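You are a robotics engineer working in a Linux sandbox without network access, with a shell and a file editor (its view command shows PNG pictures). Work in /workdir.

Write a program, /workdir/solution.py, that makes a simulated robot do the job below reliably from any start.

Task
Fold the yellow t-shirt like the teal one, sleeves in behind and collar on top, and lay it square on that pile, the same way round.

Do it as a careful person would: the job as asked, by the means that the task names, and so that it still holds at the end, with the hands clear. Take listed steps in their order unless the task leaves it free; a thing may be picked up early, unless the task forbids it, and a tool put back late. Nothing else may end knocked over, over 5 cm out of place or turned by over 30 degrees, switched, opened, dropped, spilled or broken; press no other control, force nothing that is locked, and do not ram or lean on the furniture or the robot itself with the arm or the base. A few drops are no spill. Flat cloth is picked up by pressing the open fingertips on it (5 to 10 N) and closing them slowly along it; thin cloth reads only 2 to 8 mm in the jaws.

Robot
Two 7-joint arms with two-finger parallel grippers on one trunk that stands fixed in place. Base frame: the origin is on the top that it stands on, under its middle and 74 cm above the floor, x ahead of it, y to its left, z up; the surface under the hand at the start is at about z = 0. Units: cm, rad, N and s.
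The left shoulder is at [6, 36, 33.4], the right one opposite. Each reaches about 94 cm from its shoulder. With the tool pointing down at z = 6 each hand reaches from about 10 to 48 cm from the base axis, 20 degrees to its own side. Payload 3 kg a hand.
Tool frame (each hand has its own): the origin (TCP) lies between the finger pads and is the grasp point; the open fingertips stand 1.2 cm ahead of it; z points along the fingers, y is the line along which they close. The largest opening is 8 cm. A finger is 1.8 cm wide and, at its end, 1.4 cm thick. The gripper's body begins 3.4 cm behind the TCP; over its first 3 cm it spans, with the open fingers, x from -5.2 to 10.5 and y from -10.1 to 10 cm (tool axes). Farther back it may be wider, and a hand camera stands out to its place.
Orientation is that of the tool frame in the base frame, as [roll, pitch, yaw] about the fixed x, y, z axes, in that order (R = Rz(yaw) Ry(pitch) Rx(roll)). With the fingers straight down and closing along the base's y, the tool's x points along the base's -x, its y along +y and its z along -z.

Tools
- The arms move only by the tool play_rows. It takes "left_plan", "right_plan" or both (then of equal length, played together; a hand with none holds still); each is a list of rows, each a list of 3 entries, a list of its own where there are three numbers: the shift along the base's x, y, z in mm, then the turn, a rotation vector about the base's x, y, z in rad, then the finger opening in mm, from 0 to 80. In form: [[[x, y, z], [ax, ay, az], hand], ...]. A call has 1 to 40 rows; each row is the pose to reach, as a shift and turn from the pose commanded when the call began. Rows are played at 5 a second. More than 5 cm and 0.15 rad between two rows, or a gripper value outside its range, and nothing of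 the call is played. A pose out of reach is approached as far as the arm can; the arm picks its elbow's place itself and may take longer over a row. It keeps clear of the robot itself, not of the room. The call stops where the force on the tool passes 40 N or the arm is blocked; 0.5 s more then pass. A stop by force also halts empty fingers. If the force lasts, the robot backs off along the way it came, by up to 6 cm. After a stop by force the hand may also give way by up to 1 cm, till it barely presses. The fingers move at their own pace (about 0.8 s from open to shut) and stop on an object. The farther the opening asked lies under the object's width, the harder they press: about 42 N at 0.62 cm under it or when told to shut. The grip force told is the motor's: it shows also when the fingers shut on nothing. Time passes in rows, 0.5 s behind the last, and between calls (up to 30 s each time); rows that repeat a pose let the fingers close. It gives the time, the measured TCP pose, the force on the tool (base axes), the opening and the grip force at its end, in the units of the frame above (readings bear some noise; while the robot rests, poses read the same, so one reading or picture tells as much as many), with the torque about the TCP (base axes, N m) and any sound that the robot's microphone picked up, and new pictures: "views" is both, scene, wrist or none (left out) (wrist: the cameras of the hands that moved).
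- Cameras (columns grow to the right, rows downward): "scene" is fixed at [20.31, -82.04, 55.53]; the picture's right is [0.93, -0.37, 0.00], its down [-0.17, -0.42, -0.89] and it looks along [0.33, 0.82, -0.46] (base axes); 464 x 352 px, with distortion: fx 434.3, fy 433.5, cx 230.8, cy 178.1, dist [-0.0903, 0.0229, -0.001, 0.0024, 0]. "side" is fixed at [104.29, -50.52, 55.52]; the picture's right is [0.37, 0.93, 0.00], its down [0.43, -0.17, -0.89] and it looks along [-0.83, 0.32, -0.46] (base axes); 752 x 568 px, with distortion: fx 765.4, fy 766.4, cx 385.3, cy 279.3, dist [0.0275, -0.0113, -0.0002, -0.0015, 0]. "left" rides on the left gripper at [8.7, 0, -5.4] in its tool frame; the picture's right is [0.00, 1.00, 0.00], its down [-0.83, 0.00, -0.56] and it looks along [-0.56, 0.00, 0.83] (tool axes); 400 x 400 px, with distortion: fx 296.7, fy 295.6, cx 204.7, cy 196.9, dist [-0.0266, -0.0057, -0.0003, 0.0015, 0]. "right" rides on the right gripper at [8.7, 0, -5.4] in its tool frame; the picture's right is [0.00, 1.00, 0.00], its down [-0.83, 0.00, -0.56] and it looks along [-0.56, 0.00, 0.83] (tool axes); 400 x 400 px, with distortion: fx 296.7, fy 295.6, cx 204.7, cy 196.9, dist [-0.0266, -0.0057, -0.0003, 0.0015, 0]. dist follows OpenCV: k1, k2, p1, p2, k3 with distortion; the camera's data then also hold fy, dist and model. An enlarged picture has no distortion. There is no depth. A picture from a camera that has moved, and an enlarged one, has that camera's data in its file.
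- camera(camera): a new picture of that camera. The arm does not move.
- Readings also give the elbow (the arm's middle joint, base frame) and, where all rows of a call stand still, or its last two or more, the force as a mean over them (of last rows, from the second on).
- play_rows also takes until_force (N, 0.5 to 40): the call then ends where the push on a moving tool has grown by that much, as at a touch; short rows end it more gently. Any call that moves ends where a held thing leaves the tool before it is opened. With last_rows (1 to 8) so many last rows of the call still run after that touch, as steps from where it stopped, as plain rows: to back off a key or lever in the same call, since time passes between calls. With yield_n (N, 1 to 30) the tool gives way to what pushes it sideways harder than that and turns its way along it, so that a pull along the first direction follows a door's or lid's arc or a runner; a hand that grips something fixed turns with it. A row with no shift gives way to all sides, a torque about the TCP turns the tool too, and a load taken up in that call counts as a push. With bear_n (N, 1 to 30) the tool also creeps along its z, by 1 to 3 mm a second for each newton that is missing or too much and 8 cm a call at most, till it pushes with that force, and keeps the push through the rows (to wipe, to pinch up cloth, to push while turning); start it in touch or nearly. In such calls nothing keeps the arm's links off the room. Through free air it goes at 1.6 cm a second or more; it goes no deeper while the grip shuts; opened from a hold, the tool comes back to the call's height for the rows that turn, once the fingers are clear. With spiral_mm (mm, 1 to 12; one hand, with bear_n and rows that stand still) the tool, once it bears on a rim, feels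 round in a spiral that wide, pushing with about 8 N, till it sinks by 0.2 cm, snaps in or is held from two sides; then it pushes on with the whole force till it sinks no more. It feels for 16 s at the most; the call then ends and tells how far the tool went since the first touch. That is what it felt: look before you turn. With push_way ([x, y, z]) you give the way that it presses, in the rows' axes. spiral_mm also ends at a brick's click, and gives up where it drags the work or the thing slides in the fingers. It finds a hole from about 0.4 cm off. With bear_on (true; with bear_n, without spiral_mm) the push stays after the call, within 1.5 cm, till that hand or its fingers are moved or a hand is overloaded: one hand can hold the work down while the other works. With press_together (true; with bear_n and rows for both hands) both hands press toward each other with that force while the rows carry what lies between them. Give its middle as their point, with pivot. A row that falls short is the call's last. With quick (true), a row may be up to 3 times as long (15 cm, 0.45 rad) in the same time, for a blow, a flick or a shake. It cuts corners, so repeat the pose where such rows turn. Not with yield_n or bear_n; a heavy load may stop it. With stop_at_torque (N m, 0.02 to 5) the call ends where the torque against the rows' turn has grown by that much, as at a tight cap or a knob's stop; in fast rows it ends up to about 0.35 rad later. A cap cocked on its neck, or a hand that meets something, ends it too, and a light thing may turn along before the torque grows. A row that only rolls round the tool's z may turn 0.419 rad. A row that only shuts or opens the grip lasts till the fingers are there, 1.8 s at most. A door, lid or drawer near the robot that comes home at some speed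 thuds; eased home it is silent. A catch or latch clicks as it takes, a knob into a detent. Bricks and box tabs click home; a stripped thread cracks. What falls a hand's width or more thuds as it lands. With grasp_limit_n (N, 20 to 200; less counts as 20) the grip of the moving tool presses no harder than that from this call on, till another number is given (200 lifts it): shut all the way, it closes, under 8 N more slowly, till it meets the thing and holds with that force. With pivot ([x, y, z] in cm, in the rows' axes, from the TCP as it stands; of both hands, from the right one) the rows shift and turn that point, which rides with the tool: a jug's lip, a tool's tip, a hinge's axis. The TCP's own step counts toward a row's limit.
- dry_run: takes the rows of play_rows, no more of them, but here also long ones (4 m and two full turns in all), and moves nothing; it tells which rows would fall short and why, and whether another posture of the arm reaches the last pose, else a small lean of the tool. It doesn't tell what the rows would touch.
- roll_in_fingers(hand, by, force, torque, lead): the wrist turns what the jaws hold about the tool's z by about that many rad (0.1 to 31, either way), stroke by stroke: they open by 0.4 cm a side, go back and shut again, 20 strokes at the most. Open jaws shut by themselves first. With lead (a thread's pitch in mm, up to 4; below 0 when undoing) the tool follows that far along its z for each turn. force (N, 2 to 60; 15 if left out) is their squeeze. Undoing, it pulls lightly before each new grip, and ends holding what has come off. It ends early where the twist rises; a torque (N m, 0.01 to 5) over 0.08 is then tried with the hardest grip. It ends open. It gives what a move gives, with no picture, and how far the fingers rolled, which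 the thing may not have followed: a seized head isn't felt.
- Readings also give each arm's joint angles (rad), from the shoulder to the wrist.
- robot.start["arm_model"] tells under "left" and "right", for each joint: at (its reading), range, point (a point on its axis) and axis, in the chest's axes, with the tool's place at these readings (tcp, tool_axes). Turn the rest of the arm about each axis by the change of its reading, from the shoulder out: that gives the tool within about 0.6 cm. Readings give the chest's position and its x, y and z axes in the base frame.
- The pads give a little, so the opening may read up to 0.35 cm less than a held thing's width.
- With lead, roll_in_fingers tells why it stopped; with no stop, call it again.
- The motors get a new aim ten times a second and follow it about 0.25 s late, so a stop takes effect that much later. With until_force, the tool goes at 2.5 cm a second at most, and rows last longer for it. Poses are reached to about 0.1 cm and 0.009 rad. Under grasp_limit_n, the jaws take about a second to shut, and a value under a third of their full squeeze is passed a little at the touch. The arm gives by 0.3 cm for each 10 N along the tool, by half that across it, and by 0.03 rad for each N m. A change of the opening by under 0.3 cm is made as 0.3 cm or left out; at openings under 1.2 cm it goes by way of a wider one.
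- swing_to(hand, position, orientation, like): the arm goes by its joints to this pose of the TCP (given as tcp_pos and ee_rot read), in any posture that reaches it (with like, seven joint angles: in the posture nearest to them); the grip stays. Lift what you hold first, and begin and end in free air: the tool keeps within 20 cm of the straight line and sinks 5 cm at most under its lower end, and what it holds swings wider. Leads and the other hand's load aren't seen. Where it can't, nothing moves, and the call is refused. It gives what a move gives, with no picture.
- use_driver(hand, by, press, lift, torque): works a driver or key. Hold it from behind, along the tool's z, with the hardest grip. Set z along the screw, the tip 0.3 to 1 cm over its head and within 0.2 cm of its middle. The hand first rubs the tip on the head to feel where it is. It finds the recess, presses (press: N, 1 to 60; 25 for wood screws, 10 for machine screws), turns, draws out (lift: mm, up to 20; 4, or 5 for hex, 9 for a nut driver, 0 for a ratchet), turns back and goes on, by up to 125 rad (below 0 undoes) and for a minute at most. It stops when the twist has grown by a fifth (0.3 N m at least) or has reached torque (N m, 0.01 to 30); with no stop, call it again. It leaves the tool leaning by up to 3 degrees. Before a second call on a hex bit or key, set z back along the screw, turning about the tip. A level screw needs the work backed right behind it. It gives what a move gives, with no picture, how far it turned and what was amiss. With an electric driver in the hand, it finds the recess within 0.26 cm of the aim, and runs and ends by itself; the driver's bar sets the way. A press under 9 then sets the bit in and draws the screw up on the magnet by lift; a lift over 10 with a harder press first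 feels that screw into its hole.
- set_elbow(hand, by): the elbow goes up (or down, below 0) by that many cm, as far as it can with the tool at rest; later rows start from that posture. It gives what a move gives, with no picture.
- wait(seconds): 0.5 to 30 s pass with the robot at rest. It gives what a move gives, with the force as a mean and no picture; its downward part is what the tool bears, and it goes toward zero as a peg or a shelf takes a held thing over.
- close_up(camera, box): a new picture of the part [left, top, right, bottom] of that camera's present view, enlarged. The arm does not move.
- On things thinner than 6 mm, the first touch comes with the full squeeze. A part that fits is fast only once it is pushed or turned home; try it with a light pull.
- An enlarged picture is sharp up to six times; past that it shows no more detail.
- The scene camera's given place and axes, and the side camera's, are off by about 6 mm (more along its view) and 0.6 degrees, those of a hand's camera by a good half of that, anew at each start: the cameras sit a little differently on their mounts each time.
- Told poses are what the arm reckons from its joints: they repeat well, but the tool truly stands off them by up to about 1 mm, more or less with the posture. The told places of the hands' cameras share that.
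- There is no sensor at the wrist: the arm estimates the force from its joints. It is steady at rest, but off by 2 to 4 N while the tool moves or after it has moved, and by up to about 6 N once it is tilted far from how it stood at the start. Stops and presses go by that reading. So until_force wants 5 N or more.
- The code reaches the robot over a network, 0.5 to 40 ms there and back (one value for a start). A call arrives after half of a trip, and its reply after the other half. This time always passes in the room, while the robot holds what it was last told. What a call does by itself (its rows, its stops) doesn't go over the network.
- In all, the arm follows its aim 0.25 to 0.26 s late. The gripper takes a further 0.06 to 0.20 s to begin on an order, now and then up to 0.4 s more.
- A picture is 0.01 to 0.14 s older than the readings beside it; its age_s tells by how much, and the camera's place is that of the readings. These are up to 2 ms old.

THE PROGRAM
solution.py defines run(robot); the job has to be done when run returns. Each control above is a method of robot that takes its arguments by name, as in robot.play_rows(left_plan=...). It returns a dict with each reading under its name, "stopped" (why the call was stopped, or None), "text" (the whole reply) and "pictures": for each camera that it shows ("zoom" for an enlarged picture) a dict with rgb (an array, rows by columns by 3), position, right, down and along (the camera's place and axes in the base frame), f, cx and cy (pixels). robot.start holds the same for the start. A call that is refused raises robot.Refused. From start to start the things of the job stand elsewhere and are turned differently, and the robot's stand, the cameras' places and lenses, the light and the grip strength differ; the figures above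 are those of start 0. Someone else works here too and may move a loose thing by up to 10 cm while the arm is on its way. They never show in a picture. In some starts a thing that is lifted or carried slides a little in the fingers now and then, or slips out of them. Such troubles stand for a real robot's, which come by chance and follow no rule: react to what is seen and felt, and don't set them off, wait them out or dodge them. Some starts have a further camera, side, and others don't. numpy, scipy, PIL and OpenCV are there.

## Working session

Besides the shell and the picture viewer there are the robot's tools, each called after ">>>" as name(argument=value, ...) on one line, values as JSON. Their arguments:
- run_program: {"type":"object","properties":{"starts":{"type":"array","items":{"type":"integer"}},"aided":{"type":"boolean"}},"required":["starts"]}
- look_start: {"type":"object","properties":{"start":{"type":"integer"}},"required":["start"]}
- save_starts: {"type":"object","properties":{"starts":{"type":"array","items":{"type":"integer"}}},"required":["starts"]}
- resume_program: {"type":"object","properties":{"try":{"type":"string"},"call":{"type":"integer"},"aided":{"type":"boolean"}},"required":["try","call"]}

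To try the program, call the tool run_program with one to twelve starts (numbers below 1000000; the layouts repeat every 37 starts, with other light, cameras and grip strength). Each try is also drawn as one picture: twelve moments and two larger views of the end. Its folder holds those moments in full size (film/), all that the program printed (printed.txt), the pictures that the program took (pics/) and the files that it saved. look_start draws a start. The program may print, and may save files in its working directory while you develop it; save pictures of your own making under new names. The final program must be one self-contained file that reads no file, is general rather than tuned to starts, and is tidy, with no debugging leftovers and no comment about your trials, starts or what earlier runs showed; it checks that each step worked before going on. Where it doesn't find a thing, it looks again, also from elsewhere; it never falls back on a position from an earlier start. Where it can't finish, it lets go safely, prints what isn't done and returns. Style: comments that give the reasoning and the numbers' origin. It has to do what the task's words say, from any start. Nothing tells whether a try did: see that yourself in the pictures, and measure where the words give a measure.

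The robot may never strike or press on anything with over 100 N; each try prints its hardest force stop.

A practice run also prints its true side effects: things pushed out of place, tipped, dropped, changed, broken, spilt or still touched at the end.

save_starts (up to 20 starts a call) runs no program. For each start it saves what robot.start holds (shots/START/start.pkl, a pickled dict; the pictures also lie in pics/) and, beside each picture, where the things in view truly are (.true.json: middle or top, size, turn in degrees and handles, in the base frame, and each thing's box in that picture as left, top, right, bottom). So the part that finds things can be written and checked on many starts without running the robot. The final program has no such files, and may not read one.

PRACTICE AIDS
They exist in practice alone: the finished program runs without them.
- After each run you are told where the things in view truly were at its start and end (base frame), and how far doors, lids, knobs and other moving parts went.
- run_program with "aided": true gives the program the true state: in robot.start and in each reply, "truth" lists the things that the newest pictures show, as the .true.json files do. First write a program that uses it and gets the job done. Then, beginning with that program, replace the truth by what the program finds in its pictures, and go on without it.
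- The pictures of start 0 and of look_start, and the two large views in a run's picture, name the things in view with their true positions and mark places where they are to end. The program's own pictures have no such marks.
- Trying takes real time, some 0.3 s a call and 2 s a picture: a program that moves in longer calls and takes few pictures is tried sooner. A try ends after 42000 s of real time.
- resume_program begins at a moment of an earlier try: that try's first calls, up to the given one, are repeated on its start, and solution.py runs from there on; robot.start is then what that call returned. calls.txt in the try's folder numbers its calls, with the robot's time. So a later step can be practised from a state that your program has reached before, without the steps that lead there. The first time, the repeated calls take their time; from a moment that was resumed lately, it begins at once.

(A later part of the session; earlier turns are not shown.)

View /workdir/tmp/a.png

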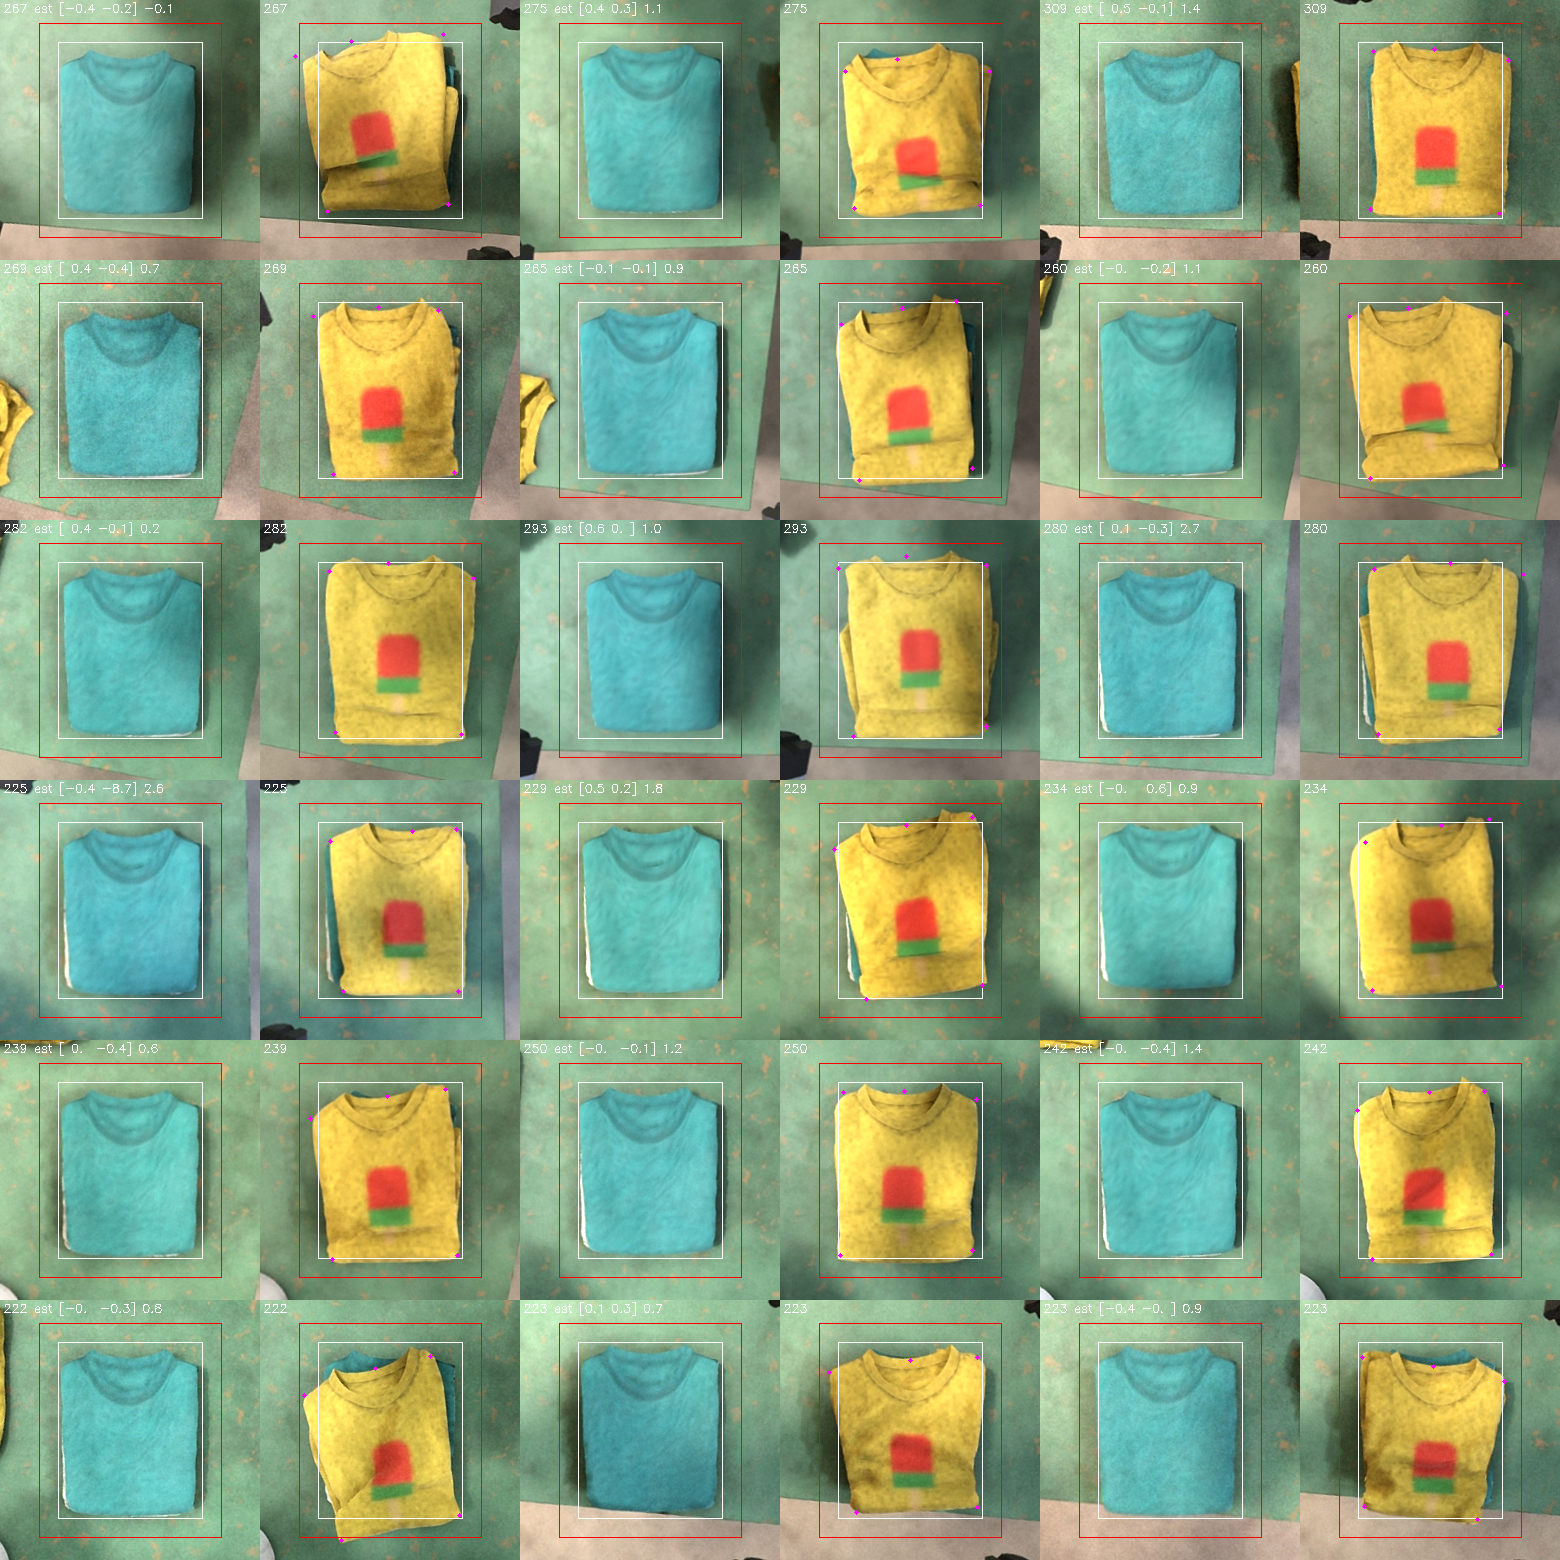

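```bash
cd /workdir && f(){ sed -E 's/ e[0-9]+ q\[[^]]*\]//g; s/real=[0-9]+ //' runs/031_start$1/log.txt | grep -B$3 -A$4 -m$2 "$5" | cut -c1-330; echo; }; f 267 1 12 0 'SETBACK stopped'; f 275 2 5 0 'SETBACK stopped' | tail -7;  f 261 1 7 0 'SETBACK stopped'; f 293 1 7 0 'SETBACK stopped'; f 280 2 6 0 'SETBACK stopped'
```

```text
m122 t=365.1 rows=3 l:[37.1, 41.5, 14.4, -0.5, -0.3, -0.1] F[-0.1, 0.3, -2.1] w8.0 r:[58.5, 22.2, 14.9, 2.6, 0.2, 0.2] F[-0.6, 1.2, 1.7] w7.97  
m123 t=366.9 rows=swing l:[44.1, 38.4, 48.5, -1.0, -0.1, 0.2] F[-1.4, 0.0, -1.6] w8.0  
m124 t=369.3 rows=swing r:[42.6, -1.4, 50.8, 1.3, 0.0, 0.0] F[0.9, 1.5, 0.2] w7.97  
LOOK strip PICS 191
LOOK strip TRUTH [[32.8, 41.5, 1.1], [33.9, 43.2, 1.2], [54.6, 16.2, 1.3], [61.5, 26.3, 1.7]] neck [63.8, 15.4, 0.2] open 0.47 top 2.9 corners [[69.0, 23.1, 1.4], [37.5, 48.8, 1.1], [27.3, 37.1, 1.2], [58.8, 9.5, 0.4]]
   pile inf None
area 656 print 0.0
strip collar 0.17 [0.43, -0.05] -0.02 edges [[7.4, 7.5, 7.7, 7.7, 7.8, 7.8, 7.9, 7.9, 8.0, 8.0, 8.3, 8.2], [7.7, 7.6, 7.6, 7.5, 7.8, 7.8, 7.9, 7.9, 8.0, 8.1, 8.1, 8.2]] bottom [-42.19, -41.84]
m125 t=373.0 rows=swing l:[37.9, 50.8, 17.6, -2.3, -0.2, -0.2] F[-1.4, -1.6, -0.7] w8.0  
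m126 t=375.1 rows=swing r:[30.7, 27.2, 18.0, 0.8, 0.1, 0.2] F[-0.5, 0.9, 1.3] w7.97  
plan cost 0.8 extra 0.0 tries 0 swings 1
m127 t=376.8 rows=3 l:[38.8, 50.1, 14.5, -2.3, -0.2, -0.2] F[-1.5, 1.0, -2.1] w5.5 ERR4.8 r:[29.7, 30.4, 14.9, 0.8, 0.1, 0.2] F[0.5, 0.6, 0.8] w5.47 ERR7.0  stopped in row 3 (left hand): the arm was blocked (arm near the other arm); the commanded pose is now the measured one
SETBACK stopped in row 3 (left hand): the arm was blocked (arm near the other arm); the commanded pose is now the measured one

m68 t=214.9 rows=swing l:[37.1, 57.0, 18.1, -2.4, -0.2, -0.2] F[-0.3, -2.0, 2.6] w5.49  
m69 t=217.0 rows=swing r:[35.1, 32.6, 17.6, 1.3, 0.1, 0.3] F[0.7, -0.4, -1.1] w5.46  
plan cost 1.35 extra 0.0 tries 0 swings 1
m70 t=218.6 rows=3 l:[39.4, 50.3, 11.8, -2.4, -0.2, -0.2] F[0.3, -1.7, 1.0] w5.49 ERR2.2 r:[29.2, 34.5, 11.4, 1.3, 0.1, 0.3] F[-0.7, -0.1, -0.2] w5.46 ERR2.0  stopped in row 3 (right hand): the arm was blocked; the commanded pose is now the measured one
     | the left upper arm leant on something, up to 18 N
SETBACK stopped in row 3 (right hand): the arm was blocked; the commanded pose is now the measured one

m48 t=154.0 rows=4 l:[29.9, 25.5, 9.2, -0.9, -0.3, 0.4] F[-1.1, 0.9, 0.5] w5.49 r:[50.5, 0.1, 10.5, 2.8, 0.0, 0.0] F[-0.2, 0.2, -0.9] w5.49  
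   still 0.0 0.0
   still 0.0 0.0
m49 t=155.3 rows=4 l:[27.1, 29.2, 1.9, -0.9, -0.3, 0.4] F[-0.3, -1.0, 1.4] w4.2 r:[50.6, 0.0, 1.6, 2.7, 0.0, 0.0] F[1.0, 0.1, -0.2] w3.0  
m50 t=158.3 rows=4 l:[27.1, 29.0, 1.8, -0.9, -0.3, 0.4] F[-0.8, -0.1, 0.5] w0.48 r:[50.8, 0.2, 1.5, 2.7, 0.0, -0.0] F[-0.6, -0.4, 0.2] w0.42 {'bear_n': 8, 'push_way': [0, 0, -1]} stopped in row 3 (left hand): the force on the tool passed its limit at 40 N (the readings are from after the stop); the commanded pose is now the meas
SIDE berth [26.0, -6.0] 230 1 drag 9 last True
m51 t=158.9 rows=21 l:[27.1, 29.0, 1.7, -0.9, -0.3, 0.4] F[0.6, 1.4, 5.6] w0.48 ERR67.5 r:[50.8, 0.2, 1.5, 2.7, 0.0, -0.0] F[-0.3, 0.4, -0.4] w0.39 ERR57.5  stopped in row 1 (left hand): the force on the tool passed its limit at 40 N (the readings are from after the stop); the commanded pose is now the measured one
SETBACK stopped in row 1 (left hand): the force on the tool passed its limit at 40 N (the readings are from after the stop); the commanded pose is now the measured one

plan cost 1.69 extra 0.0 tries 0 swings 1
m57 t=183.7 rows=3 l:[26.8, 31.9, 9.1, -0.4, -0.5, 0.2] F[-0.9, 2.2, 0.5] w5.5 r:[40.6, 9.0, 10.5, 2.2, -0.0, -0.0] F[1.4, -0.7, 0.2] w5.49  
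   still 0.0 0.0
   still 0.0 0.0
m58 t=185.0 rows=4 l:[22.6, 34.0, 1.9, -0.4, -0.5, 0.2] F[-2.4, 1.6, 1.2] w3.0 r:[40.8, 8.9, 1.6, 2.2, -0.0, 0.0] F[0.9, -0.5, 0.5] w3.0  
m59 t=187.9 rows=4 l:[22.7, 33.8, 1.8, -0.4, -0.5, 0.2] F[-1.6, 1.8, 1.3] w0.24 r:[40.8, 9.2, 1.5, 2.2, 0.0, 0.0] F[-0.1, -1.0, 2.5] w0.38 {'bear_n': 8, 'push_way': [0, 0, -1]} stopped in row 3 (left hand): the force on the tool passed its limit at 40 N (the readings are from after the stop); the commanded pose is now the measur
m60 t=188.5 rows=15 l:[22.7, 33.9, 1.7, -0.4, -0.5, 0.2] F[-2.7, 1.9, 5.8] w0.25 ERR15.0 r:[40.8, 9.2, 1.6, 2.2, 0.0, 0.0] F[0.1, 0.0, 2.0] w0.38 ERR26.8  stopped in row 1 (left hand): the force on the tool passed its limit at 40 N (the readings are from after the stop); the commanded pose is now the measured one
SETBACK stopped in row 1 (left hand): the force on the tool passed its limit at 40 N (the readings are from after the stop); the commanded pose is now the measured one

m30 t=112.9 rows=2 l:[26.4, 18.1, 21.6, -1.4, -0.2, 0.2] F[-0.6, 0.3, 1.7] w0.23 r:[31.1, -16.0, 10.4, 1.7, 0.0, -0.2] F[0.0, 0.1, 0.6] w5.47  
   still 0.0 0.0
m31 t=114.3 rows=4 r:[31.2, -17.4, 1.7, 1.7, 0.0, -0.1] F[-0.5, 0.8, 1.2] w2.96  
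m32 t=116.6 rows=4 r:[31.3, -17.3, 1.6, 1.7, 0.0, -0.1] F[0.4, 0.9, 2.1] w0.27 {'bear_n': 8, 'push_way': [0, 0, -1]} 
WIDE [31.3, -29.99] 230 -1 sleeve hand right laycost 0.0
m33 t=117.2 rows=17 l:[26.4, 18.1, 21.6, -1.4, -0.2, 0.2] F[-0.4, 0.4, 2.8] w0.23 ERR24.2 r:[31.3, -17.3, 1.6, 1.7, 0.0, -0.2] F[-1.2, 0.2, 4.3] w0.27 ERR58.1  stopped in row 1 (right hand): the force on the tool passed its limit at 40 N (the readings are from after the stop); the commanded pose is now the measured one
SETBACK stopped in row 1 (right hand): the force on the tool passed its limit at 40 N (the readings are from after the stop); the commanded pose is now the measured one
--
plan cost 0.09 extra 0.09 tries 0 swings 1
m52 t=164.6 rows=2 r:[40.7, -43.3, 10.5, 2.3, -0.0, 0.0] F[-0.1, 0.4, -0.2] w5.51  
   still 0.01 0.0
m53 t=166.0 rows=4 r:[40.8, -43.3, 1.8, 2.3, -0.0, 0.0] F[-1.2, -0.5, 0.0] w2.81  
m54 t=168.1 rows=4 r:[40.8, -43.3, 1.3, 2.3, 0.0, -0.0] F[-3.9, -2.9, 36.4] w0.3 {'bear_n': 8, 'push_way': [0, 0, -1]} 
m55 t=168.8 rows=29 r:[40.8, -43.3, 1.4, 2.3, -0.0, -0.0] F[-1.3, 0.2, 13.8] w0.3 ERR21.7  stopped in row 1 (right hand): the force on the tool passed its limit at 40 N (the readings are from after the stop); the commanded pose is now the measured one
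SETBACK stopped in row 1 (right hand): the force on the tool passed its limit at 40 N (the readings are from after the stop); the commanded pose is now the measured one
```

```bash
cd /workdir && for n in 267 275 309 293; do echo == $n; awk '/^strip collar/{p=1} /^LOOK packet/{p=0} p' runs/031_start$n/log.txt | grep -E '^m|plan cost|dry|clash|\|' | sed -E 's/real=[0-9]+ //; s/ F\[[^]]*\]//g; s/; the commanded.*//' | grep -v 'rows=swing l:\[4[0-9.]*, [0-9.]*, 4\|rows=swing r:\[4[0-9.]*, [-0-9.]*, 5' | cut -c1-260; done
```

```text
== 267
m125 t=373.0 rows=swing l:[37.9, 50.8, 17.6, -2.3, -0.2, -0.2] w8.0 e1 q[-0.3,-0.2,-0.2,2.7,0.1,0.9,-2.9]  
m126 t=375.1 rows=swing r:[30.7, 27.2, 18.0, 0.8, 0.1, 0.2] w7.97 e0 q[1.2,0.5,-0.0,1.9,-0.1,0.6,0.5]  
plan cost 0.8 extra 0.0 tries 0 swings 1
m127 t=376.8 rows=3 l:[38.8, 50.1, 14.5, -2.3, -0.2, -0.2] w5.5 ERR4.8 e1 q[-0.1,-0.1,-0.4,2.7,0.1,0.8,-2.9] r:[29.7, 30.4, 14.9, 0.8, 0.1, 0.2] w5.47 ERR7.0 e0 q[1.3,0.6,-0.0,1.7,-0.1,0.6,0.5]  stopped in row 3 (left hand): the arm was blocked (arm near the o
m130 t=386.3 rows=swing l:[37.9, 50.9, 17.6, -2.3, -0.2, -0.2] w5.5 e0 q[-0.4,-0.2,-0.1,2.7,0.1,0.9,-2.9]  
m131 t=388.4 rows=swing r:[31.1, 27.1, 18.1, 0.8, 0.1, 0.2] w5.47 e0 q[1.2,0.5,-0.0,1.9,-0.1,0.6,0.4]  
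plan cost 1.13 extra 0.0 tries 0 swings 1
m132 t=390.1 rows=3 l:[38.7, 50.1, 14.7, -2.3, -0.2, -0.2] w5.5 ERR5.0 e1 q[-0.1,-0.1,-0.3,2.7,0.1,0.9,-2.8] r:[30.1, 30.1, 15.0, 0.9, 0.1, 0.2] w5.47 ERR7.2 e0 q[1.2,0.6,-0.0,1.8,-0.1,0.6,0.5]  stopped in row 3 (left hand): the arm was blocked (arm near the o
m135 t=399.4 rows=swing l:[38.6, 52.8, 18.1, -2.3, -0.1, -0.2] w5.5 e0 q[-0.4,-0.2,-0.1,2.7,0.1,0.9,-2.9]  
m136 t=401.4 rows=swing r:[36.2, 31.3, 17.6, 1.3, 0.1, 0.3] w5.47 e1 q[1.1,0.6,0.1,1.7,0.0,0.5,-0.2]  
plan cost 1.39 extra 0.0 tries 0 swings 1
m137 t=402.6 rows=3 l:[39.5, 48.0, 10.2, -2.3, -0.1, -0.2] w5.5 e0 q[-0.3,0.0,-0.0,2.7,0.2,0.6,-2.8] r:[28.8, 33.8, 10.0, 1.4, 0.1, 0.3] w5.47 e1 q[1.2,0.7,0.1,1.7,-0.0,0.4,-0.1]  
m138 t=403.9 rows=4 l:[38.2, 46.6, 2.0, -2.3, -0.1, -0.2] w4.0 e0 q[-0.4,0.3,0.1,2.7,0.3,0.3,-2.9] r:[29.4, 36.5, 2.0, 1.4, 0.1, 0.3] w3.97 e1 q[1.2,1.0,0.1,1.5,-0.0,0.4,-0.1]  
m139 t=406.9 rows=4 l:[38.3, 46.5, 1.6, -2.3, -0.1, -0.2] w0.48 e0 q[-0.4,0.3,0.1,2.7,0.3,0.3,-2.9] r:[29.6, 36.7, 1.8, 1.3, 0.1, 0.3] w0.3 e1 q[1.2,1.0,0.0,1.5,-0.0,0.4,-0.1] {'bear_n': 8, 'push_way': [0, 0, -1]} 
m140 t=410.8 rows=17 l:[62.6, 26.1, 3.9, -2.3, -0.5, -0.1] w0.46 e2 q[-0.0,0.8,0.2,1.7,0.1,1.1,-2.2] r:[53.1, 15.4, 3.8, 1.4, 0.0, 0.2] w0.29 e2 q[0.7,0.8,0.2,1.7,0.1,0.4,-0.7]  
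m141 t=411.9 rows=1 l:[62.6, 26.2, 3.9, -2.3, -0.5, -0.1] w1.97 e2 q[-0.0,0.8,0.2,1.7,0.1,1.1,-2.2] r:[53.1, 15.4, 3.7, 1.4, 0.0, 0.2] w1.98 e2 q[0.7,0.8,0.1,1.7,0.1,0.4,-0.7]  
m142 t=413.8 rows=3 l:[65.3, 23.9, 4.3, -2.3, -0.5, -0.1] w3.17 e2 q[-0.0,0.8,0.2,1.6,0.1,1.2,-2.1] r:[55.9, 13.2, 4.2, 1.4, 0.0, 0.2] w3.18 e2 q[0.6,0.8,0.2,1.7,0.1,0.4,-0.7]  
m143 t=415.4 rows=3 l:[70.5, 25.4, 14.9, -2.3, -0.5, -0.1] w8.0 e2 q[-0.0,0.8,0.2,1.3,0.1,1.5,-2.1] r:[55.4, 10.4, 15.9, 1.4, 0.0, 0.2] w8.0 e2 q[0.6,0.5,0.2,1.9,0.1,0.6,-0.7]  
== 275
m63 t=201.9 rows=swing l:[40.2, 54.8, 17.6, -2.4, -0.2, -0.2] w7.98 e0 q[-0.4,-0.0,-0.1,2.5,0.1,1.0,-3.0]  
m64 t=203.9 rows=swing r:[35.0, 32.6, 17.6, 1.3, 0.1, 0.3] w7.98 e1 q[1.1,0.6,0.1,1.7,-0.0,0.5,-0.1]  
plan cost 0.98 extra 0.0 tries 0 swings 1
m65 t=205.3 rows=3 l:[40.3, 52.6, 14.5, -2.4, -0.2, -0.2] w5.49 ERR5.4 e0 q[-0.4,0.0,-0.1,2.6,0.1,0.9,-2.9] r:[31.9, 33.6, 14.4, 1.3, 0.1, 0.3] w5.46 ERR6.2 e1 q[1.2,0.7,0.0,1.7,0.0,0.5,-0.1]  stopped in row 3 (left hand): the arm was blocked (arm near the oth
m68 t=214.9 rows=swing l:[37.1, 57.0, 18.1, -2.4, -0.2, -0.2] w5.49 e0 q[-0.5,-0.1,-0.1,2.6,0.0,0.9,-3.0]  
m69 t=217.0 rows=swing r:[35.1, 32.6, 17.6, 1.3, 0.1, 0.3] w5.46 e1 q[1.1,0.6,0.1,1.7,0.0,0.5,-0.1]  
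plan cost 1.35 extra 0.0 tries 0 swings 1
m70 t=218.6 rows=3 l:[39.4, 50.3, 11.8, -2.4, -0.2, -0.2] w5.49 ERR2.2 e0 q[-0.4,-0.0,-0.0,2.7,0.1,0.7,-2.9] r:[29.2, 34.5, 11.4, 1.3, 0.1, 0.3] w5.46 ERR2.0 e1 q[1.2,0.7,0.0,1.7,-0.0,0.4,-0.0]  stopped in row 3 (right hand): the arm was blocked
     | the left upper arm leant on something, up to 18 N
m71 t=219.5 rows=1 l:[39.4, 50.3, 11.8, -2.4, -0.2, -0.2] w3.19 e0 q[-0.4,-0.0,-0.0,2.7,0.1,0.7,-2.9] r:[29.2, 34.5, 11.4, 1.3, 0.1, 0.3] w3.16 e1 q[1.2,0.7,0.0,1.7,-0.0,0.4,-0.0]  
m72 t=220.4 rows=3 l:[39.4, 50.3, 11.8, -2.4, -0.2, -0.2] w3.19 ERR12.0 e0 q[-0.4,-0.0,-0.0,2.7,0.1,0.7,-2.9] r:[29.2, 34.5, 11.4, 1.3, 0.1, 0.3] w3.16 ERR12.0 e1 q[1.2,0.7,0.0,1.7,-0.0,0.4,-0.0]  stopped in row 1 (left hand): the arm was blocked (arm near the
m75 t=230.1 rows=swing l:[40.2, 55.0, 17.7, -2.4, -0.2, -0.2] w3.19 e0 q[-0.4,-0.0,-0.2,2.5,0.1,1.0,-3.0]  
m76 t=233.7 rows=swing l:[36.5, 45.4, 42.0, -0.5, -0.0, -0.0] w3.19 e0 q[-0.3,-0.8,0.0,2.5,0.0,1.4,-0.8]  
m77 t=235.8 rows=swing r:[31.0, 29.7, 18.4, 0.8, 0.1, 0.1] w3.16 e0 q[1.2,0.6,0.0,1.7,-0.1,0.8,0.5]  
m78 t=237.4 rows=swing r:[31.4, 27.6, 18.1, 1.3, 0.1, 0.2] w3.16 e0 q[1.2,0.5,0.0,1.9,0.0,0.6,-0.1]  
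m79 t=240.5 rows=swing l:[35.9, 52.8, 17.7, -1.9, -0.1, -0.3] w3.19 e1 q[-0.4,-0.2,-0.2,2.7,0.2,0.9,-2.6]  
plan cost 2.06 extra 0.0 tries 1 swings 2
m80 t=242.3 rows=3 l:[39.2, 50.5, 10.0, -1.9, -0.1, -0.3] w5.49 e2 q[0.0,0.1,-0.5,2.7,0.4,0.7,-2.7] r:[28.0, 36.1, 10.4, 1.3, 0.1, 0.2] w5.46 e0 q[1.3,0.8,0.0,1.5,-0.0,0.6,0.0]  
m81 t=243.6 rows=4 l:[38.4, 47.7, 1.9, -1.9, -0.1, -0.3] w3.98 e6 q[-0.0,0.3,-0.3,2.7,0.8,0.5,-3.0] r:[28.5, 38.0, 1.9, 1.3, 0.1, 0.2] w3.98 e0 q[1.3,1.1,0.0,1.3,-0.0,0.6,0.0]  
m82 t=245.5 rows=4 l:[38.4, 47.8, 1.4, -1.9, -0.1, -0.3] w0.34 e6 q[-0.0,0.4,-0.3,2.6,0.8,0.5,-3.0] r:[28.6, 38.0, 1.7, 1.3, 0.1, 0.2] w0.17 e0 q[1.3,1.1,0.0,1.3,-0.0,0.5,0.0] {'bear_n': 8, 'push_way': [0, 0, -1]} 
m83 t=246.9 rows=2 r:[28.3, 37.4, 3.5, 1.3, 0.1, 0.2] w3.95 ERR0.7 e1 q[1.3,1.0,0.0,1.4,-0.0,0.6,0.0]  
m84 t=248.1 rows=3 r:[28.7, 38.3, 2.0, 1.3, 0.1, 0.2] w3.95 e1 q[1.2,1.1,0.0,1.3,-0.0,0.6,0.0]  
m85 t=249.8 rows=4 r:[28.7, 38.4, 1.8, 1.3, 0.1, 0.2] w0.31 e0 q[1.3,1.1,0.0,1.3,-0.0,0.6,0.0] {'bear_n': 8, 'push_way': [0, 0, -1]} 
m86 t=254.1 rows=19 l:[63.6, 25.7, 4.0, -1.7, -0.3, -0.2] w0.31 e4 q[0.3,0.7,-0.2,1.8,0.4,1.0,-1.9] r:[54.5, 14.4, 3.7, 1.4, -0.0, -0.0] w0.31 e1 q[0.7,0.9,0.1,1.5,-0.1,0.7,-0.6]  
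m87 t=255.0 rows=1 l:[63.6, 25.7, 3.9, -1.7, -0.3, -0.2] w2.02 e4 q[0.3,0.7,-0.2,1.8,0.4,1.0,-1.9] r:[54.5, 14.4, 3.7, 1.4, -0.0, -0.0] w1.99 e1 q[0.7,0.9,0.1,1.5,-0.1,0.7,-0.6]  
m88 t=256.1 rows=3 l:[66.3, 23.5, 4.2, -1.7, -0.3, -0.2] w3.22 e4 q[0.3,0.8,-0.2,1.6,0.4,1.1,-1.8] r:[57.2, 12.2, 4.2, 1.4, 0.0, -0.0] w3.19 e1 q[0.7,0.9,0.1,1.5,-0.1,0.7,-0.6]  
m89 t=257.7 rows=3 l:[70.2, 25.8, 15.3, -1.7, -0.3, -0.2] w8.01 e3 q[0.3,0.7,-0.2,1.5,0.4,1.3,-1.8] r:[57.2, 12.2, 16.2, 1.4, -0.0, 0.0] w7.95 e1 q[0.7,0.7,0.1,1.6,-0.1,0.9,-0.6]  
== 309
m65 t=205.6 rows=swing l:[39.5, 46.0, 17.6, -2.3, -0.2, -0.2] w8.01 e0 q[-0.2,-0.2,-0.1,2.7,0.2,0.9,-2.8]  
m66 t=207.7 rows=swing r:[29.8, 25.9, 18.0, 0.8, 0.2, 0.2] w8.01 e0 q[1.3,0.4,-0.0,1.9,-0.1,0.6,0.5]  
plan cost 0.89 extra 0.0 tries 0 swings 1
m67 t=209.4 rows=3 l:[39.7, 46.9, 13.5, -2.3, -0.2, -0.2] w5.51 ERR3.5 e0 q[-0.0,-0.0,-0.3,2.7,0.2,0.8,-2.8] r:[28.4, 30.2, 13.8, 0.8, 0.1, 0.2] w5.51 ERR5.4 e0 q[1.3,0.6,-0.0,1.8,-0.1,0.6,0.5]  stopped in row 3 (left hand): the arm was blocked (arm near the o
m70 t=219.2 rows=swing l:[38.2, 52.1, 18.0, -2.3, -0.1, -0.2] w5.51 e0 q[-0.4,-0.2,-0.1,2.7,0.1,0.8,-2.8]  
m71 t=221.2 rows=swing r:[35.4, 30.4, 17.7, 1.3, 0.1, 0.3] w5.51 e1 q[1.1,0.6,0.1,1.7,0.0,0.5,-0.2]  
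plan cost 1.12 extra 0.0 tries 0 swings 1
m72 t=222.4 rows=3 l:[39.1, 47.4, 10.3, -2.3, -0.1, -0.2] w5.51 e0 q[-0.3,0.0,-0.0,2.8,0.2,0.6,-2.8] r:[27.9, 32.8, 10.0, 1.3, 0.1, 0.3] w5.51 e1 q[1.2,0.7,0.0,1.8,-0.0,0.4,-0.1]  
m73 t=223.8 rows=4 l:[37.7, 45.9, 1.9, -2.3, -0.1, -0.2] w4.0 e1 q[-0.4,0.3,0.1,2.8,0.3,0.3,-2.9] r:[28.6, 35.5, 2.1, 1.3, 0.1, 0.3] w4.0 e1 q[1.2,1.0,0.0,1.5,-0.0,0.3,-0.1]  
m74 t=226.1 rows=4 l:[37.8, 45.9, 1.6, -2.3, -0.1, -0.2] w0.26 e1 q[-0.4,0.3,0.1,2.7,0.3,0.3,-2.9] r:[28.8, 35.7, 1.8, 1.4, 0.1, 0.3] w0.29 e1 q[1.2,1.0,0.0,1.5,-0.0,0.3,-0.1] {'bear_n': 8, 'push_way': [0, 0, -1]} 
m75 t=230.5 rows=19 l:[63.4, 23.6, 4.0, -2.3, 0.3, -0.1] w0.26 e1 q[0.2,0.6,0.0,2.2,-0.2,0.0,-1.9] r:[53.8, 12.0, 3.7, 1.4, 0.4, 0.4] w0.29 e0 q[0.8,0.8,-0.0,2.0,-0.1,-0.2,-0.5]  
m76 t=231.6 rows=1 l:[63.4, 23.6, 4.0, -2.3, 0.3, -0.1] w1.95 e1 q[0.2,0.6,0.0,2.2,-0.2,0.0,-1.9] r:[53.7, 12.0, 3.7, 1.4, 0.4, 0.4] w2.0 e0 q[0.8,0.8,-0.0,2.0,-0.1,-0.2,-0.5]  
m77 t=232.8 rows=3 l:[66.2, 21.3, 4.2, -2.3, 0.3, -0.1] w3.17 e1 q[0.2,0.6,0.0,2.1,-0.2,0.1,-1.9] r:[56.6, 9.7, 4.1, 1.4, 0.4, 0.4] w3.2 e0 q[0.7,0.8,-0.0,2.0,-0.1,-0.2,-0.5]  
m78 t=234.4 rows=3 l:[62.7, 22.2, 15.6, -2.3, 0.3, -0.1] w7.98 e1 q[0.1,0.3,0.1,2.3,-0.1,0.2,-2.0] r:[51.9, 5.6, 14.4, 1.4, 0.4, 0.4] w7.98 e0 q[0.7,0.4,-0.0,2.3,-0.1,-0.1,-0.5]  
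== 293
m65 t=203.0 rows=swing l:[32.5, 33.7, 16.0, -0.4, -0.5, 0.2] w7.97 e0 q[0.1,-0.2,0.0,2.8,-0.1,1.1,-0.2]  
m66 t=205.0 rows=swing r:[45.0, 2.0, 18.5, 2.2, -0.0, 0.0] w7.97 e0 q[0.7,0.2,0.1,2.2,-0.0,0.7,-1.4]  
plan cost 2.32 extra 0.0 tries 0 swings 1
m67 t=206.1 rows=3 l:[26.6, 31.9, 9.1, -0.4, -0.5, 0.2] w5.47 e0 q[0.2,-0.1,0.1,2.9,-0.1,0.8,-0.1] r:[41.0, 8.8, 10.5, 2.2, -0.0, -0.0] w5.46 e1 q[0.9,0.4,0.0,2.2,-0.0,0.6,-1.3]  
m68 t=207.4 rows=4 l:[22.4, 33.8, 2.0, -0.4, -0.5, 0.2] w2.97 e1 q[0.2,0.2,0.0,3.0,-0.3,0.5,0.0] r:[41.1, 9.0, 1.6, 2.2, -0.0, -0.0] w2.95 e1 q[0.9,0.6,0.0,2.1,-0.1,0.4,-1.3]  
m69 t=211.7 rows=4 l:[22.4, 33.8, 1.8, -0.4, -0.5, 0.2] w0.27 e1 q[0.2,0.2,0.0,3.0,-0.3,0.5,0.0] r:[41.1, 9.0, 1.5, 2.2, 0.0, 0.0] w0.35 e1 q[0.9,0.6,0.0,2.1,-0.1,0.4,-1.3] {'bear_n': 8, 'push_way': [0, 0, -1]} stopped in row 3 (left hand): the force on the to
m70 t=215.5 rows=16 l:[30.2, 44.4, 2.8, 0.0, -0.5, -0.2] w0.25 e2 q[-0.6,0.2,0.2,2.8,-0.1,0.7,-0.3] r:[56.6, 29.0, 3.5, 2.6, 0.2, 0.2] w0.34 e2 q[0.8,1.2,0.1,1.0,-0.2,0.6,-1.7]  
m71 t=221.0 rows=1 l:[30.2, 44.4, 2.8, 0.0, -0.5, -0.2] w3.15 e2 q[-0.6,0.2,0.2,2.8,-0.1,0.7,-0.3] r:[56.6, 29.0, 3.5, 2.6, 0.2, 0.2] w3.23 e2 q[0.8,1.2,0.1,1.0,-0.2,0.6,-1.7]  
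m72 t=222.6 rows=3 l:[36.1, 46.5, 13.1, 0.0, -0.5, -0.2] w7.99 e0 q[-0.6,0.0,0.2,2.6,-0.0,1.1,-0.3] r:[54.4, 26.2, 14.9, 2.6, 0.2, 0.2] w7.98 e2 q[0.8,0.8,0.1,1.4,-0.2,0.6,-1.7]  
m75 t=230.3 rows=swing l:[34.8, 62.4, 17.6, -2.2, -0.2, -0.2] w7.99 e0 q[-0.7,-0.0,-0.1,2.5,0.0,1.0,-3.0]  
m76 t=234.0 rows=swing l:[36.6, 45.4, 42.0, -0.5, -0.0, 0.0] w7.99 e0 q[-0.3,-0.8,0.0,2.5,-0.0,1.4,-0.8]  
m77 t=237.7 rows=swing l:[34.8, 62.4, 17.6, -2.2, -0.2, -0.2] w7.99 e0 q[-0.7,-0.0,-0.1,2.5,0.0,1.0,-3.0]  
m78 t=239.0 rows=swing l:[39.8, 50.7, 18.1, -2.3, -0.1, -0.2] w7.99 e0 q[-0.4,-0.2,-0.1,2.7,0.1,0.8,-2.8]  
m79 t=241.0 rows=swing r:[31.3, 27.2, 17.6, 1.9, -0.1, 0.3] w7.98 e2 q[1.0,0.5,0.2,1.9,0.2,0.5,-0.9]  
   dry right stop 1 of 7 [25.6, 39.2, 1.5, 1.9, -0.1, 0.3] ["the arm would meet the robot's body; short by 1.3 cm and 0.0 rad"]
   dry right stop 0 of 7 [25.1, 36.4, 10.0, 1.4, 0.1, 0.3] ["the arm would meet the robot's body; short by 2.4 cm and 0.087 rad"]
plan cost 2.0 extra 0.0 tries 3 swings 2
m80 t=245.3 rows=8 l:[37.2, 53.5, 10.0, -2.2, -0.2, -0.3] w5.5 e4 q[0.4,0.1,-0.9,2.6,0.3,0.7,-3.0] r:[24.9, 38.4, 10.4, 0.9, 0.1, 0.1] w5.47 e6 q[1.0,1.0,0.4,1.3,-0.5,0.9,0.7]  
m81 t=246.6 rows=4 l:[35.4, 51.3, 1.9, -2.2, -0.2, -0.3] w4.0 e10 q[0.3,0.4,-0.6,2.6,0.8,0.6,-3.3] r:[25.7, 39.2, 1.9, 0.9, 0.1, 0.1] w3.98 e5 q[1.1,1.2,0.4,1.1,-0.5,0.8,0.7]  
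m82 t=248.7 rows=4 l:[35.4, 51.3, 1.6, -2.3, -0.2, -0.2] w0.29 e10 q[0.3,0.4,-0.6,2.6,0.8,0.6,-3.4] r:[25.6, 39.3, 1.5, 0.9, 0.1, 0.1] w0.28 e5 q[1.1,1.2,0.4,1.1,-0.5,0.8,0.7] {'bear_n': 8, 'push_way': [0, 0, -1]} 
m83 t=252.8 rows=17 l:[60.6, 32.4, 3.9, -2.2, -0.2, -0.2] w0.28 e10 q[0.5,0.6,-0.5,2.0,0.8,0.8,-2.7] r:[51.0, 19.2, 3.8, 0.9, 0.1, 0.2] w0.27 e7 q[0.5,0.9,0.4,1.7,-0.6,0.4,0.3]  
m84 t=254.0 rows=1 l:[60.6, 32.4, 3.9, -2.2, -0.2, -0.2] w1.97 e10 q[0.5,0.6,-0.5,2.0,0.8,0.8,-2.7] r:[50.9, 19.2, 3.8, 0.9, 0.1, 0.2] w1.97 e7 q[0.5,0.9,0.4,1.7,-0.6,0.4,0.3]  
m85 t=255.1 rows=3 l:[63.3, 30.3, 4.3, -2.2, -0.1, -0.2] w3.18 e9 q[0.5,0.7,-0.5,1.9,0.7,0.8,-2.7] r:[53.7, 17.2, 4.2, 0.9, 0.1, 0.2] w3.16 e7 q[0.5,0.9,0.4,1.7,-0.6,0.4,0.2]  
m86 t=256.7 rows=3 l:[65.1, 32.7, 15.8, -2.2, -0.1, -0.2] w7.99 e8 q[0.6,0.5,-0.6,1.9,0.6,1.0,-2.6] r:[52.0, 14.9, 15.8, 0.9, 0.1, 0.2] w7.99 e8 q[0.3,0.6,0.5,1.9,-0.5,0.6,0.2]  
```

```bash
cd /workdir && ls runs/031_start275/film runs/031_start309/film runs/031_start267/film; grep -n '^m7[012] ' runs/031_start275/log.txt | cut -c1-700; grep -h '  |' runs/03[01]_start*/log.txt | cut -c1-90 | sed -E 's/[0-9.]+/N/g' | sort | uniq -c | sort -rn | head -12
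```

```text
runs/031_start267/film:
00_0s.png
01_48s.png
02_75s.png
03_98s.png
04_127s.png
05_149s.png
06_195s.png
07_231s.png
08_298s.png
09_353s.png
10_440s.png
11_486s.png

runs/031_start275/film:
00_0s.png
01_55s.png
02_67s.png
03_91s.png
04_109s.png
05_132s.png
06_150s.png
07_179s.png
08_215s.png
09_256s.png
10_285s.png
11_322s.png

runs/031_start309/film:
00_0s.png
01_48s.png
02_62s.png
03_82s.png
04_104s.png
05_123s.png
06_144s.png
07_171s.png
08_202s.png
09_240s.png
10_267s.png
11_299s.png
179:m70 t=218.6 real=2851 rows=3 l:[39.4, 50.3, 11.8, -2.4, -0.2, -0.2] F[0.3, -1.7, 1.0] w5.49 ERR2.2 e0 q[-0.4,-0.0,-0.0,2.7,0.1,0.7,-2.9] r:[29.2, 34.5, 11.4, 1.3, 0.1, 0.3] F[-0.7, -0.1, -0.2] w5.46 ERR2.0 e1 q[1.2,0.7,0.0,1.7,-0.0,0.4,-0.0]  stopped in row 3 (right hand): the arm was blocked; the commanded pose is now the measured one
182:m71 t=219.5 real=2853 rows=1 l:[39.4, 50.3, 11.8, -2.4, -0.2, -0.2] F[0.2, -1.7, 1.0] w3.19 e0 q[-0.4,-0.0,-0.0,2.7,0.1,0.7,-2.9] r:[29.2, 34.5, 11.4, 1.3, 0.1, 0.3] F[-0.6, 0.5, -0.6] w3.16 e1 q[1.2,0.7,0.0,1.7,-0.0,0.4,-0.0]  
183:m72 t=220.4 real=2855 rows=3 l:[39.4, 50.3, 11.8, -2.4, -0.2, -0.2] F[0.2, -1.7, 1.0] w3.19 ERR12.0 e0 q[-0.4,-0.0,-0.0,2.7,0.1,0.7,-2.9] r:[29.2, 34.5, 11.4, 1.3, 0.1, 0.3] F[-0.6, 0.5, -0.7] w3.16 ERR12.0 e1 q[1.2,0.7,0.0,1.7,-0.0,0.4,-0.0]  stopped in row 1 (left hand): the arm was blocked (arm near the other arm); the commanded pose is now the measured one
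     21      | right hand out of reach, approached as far as the arm can: row N (row N: the arm wo
      9      | left hand out of reach, approached as far as the arm can: row N (row N: the arm wou
      2      | right hand out of reach, approached as far as the arm can: row N (row N: joint N at
      2      | left hand out of reach, approached as far as the arm can: row N (row N: the arm w
      1      | the left wrist leant on something, up to N N
      1      | the left upper arm leant on something, up to N N
      1      | left hand out of reach, approached as far as the arm can: row N (row N: the arm can
      1      | left hand out of reach, approached as far as the arm can: row N (row N: joint N a
```

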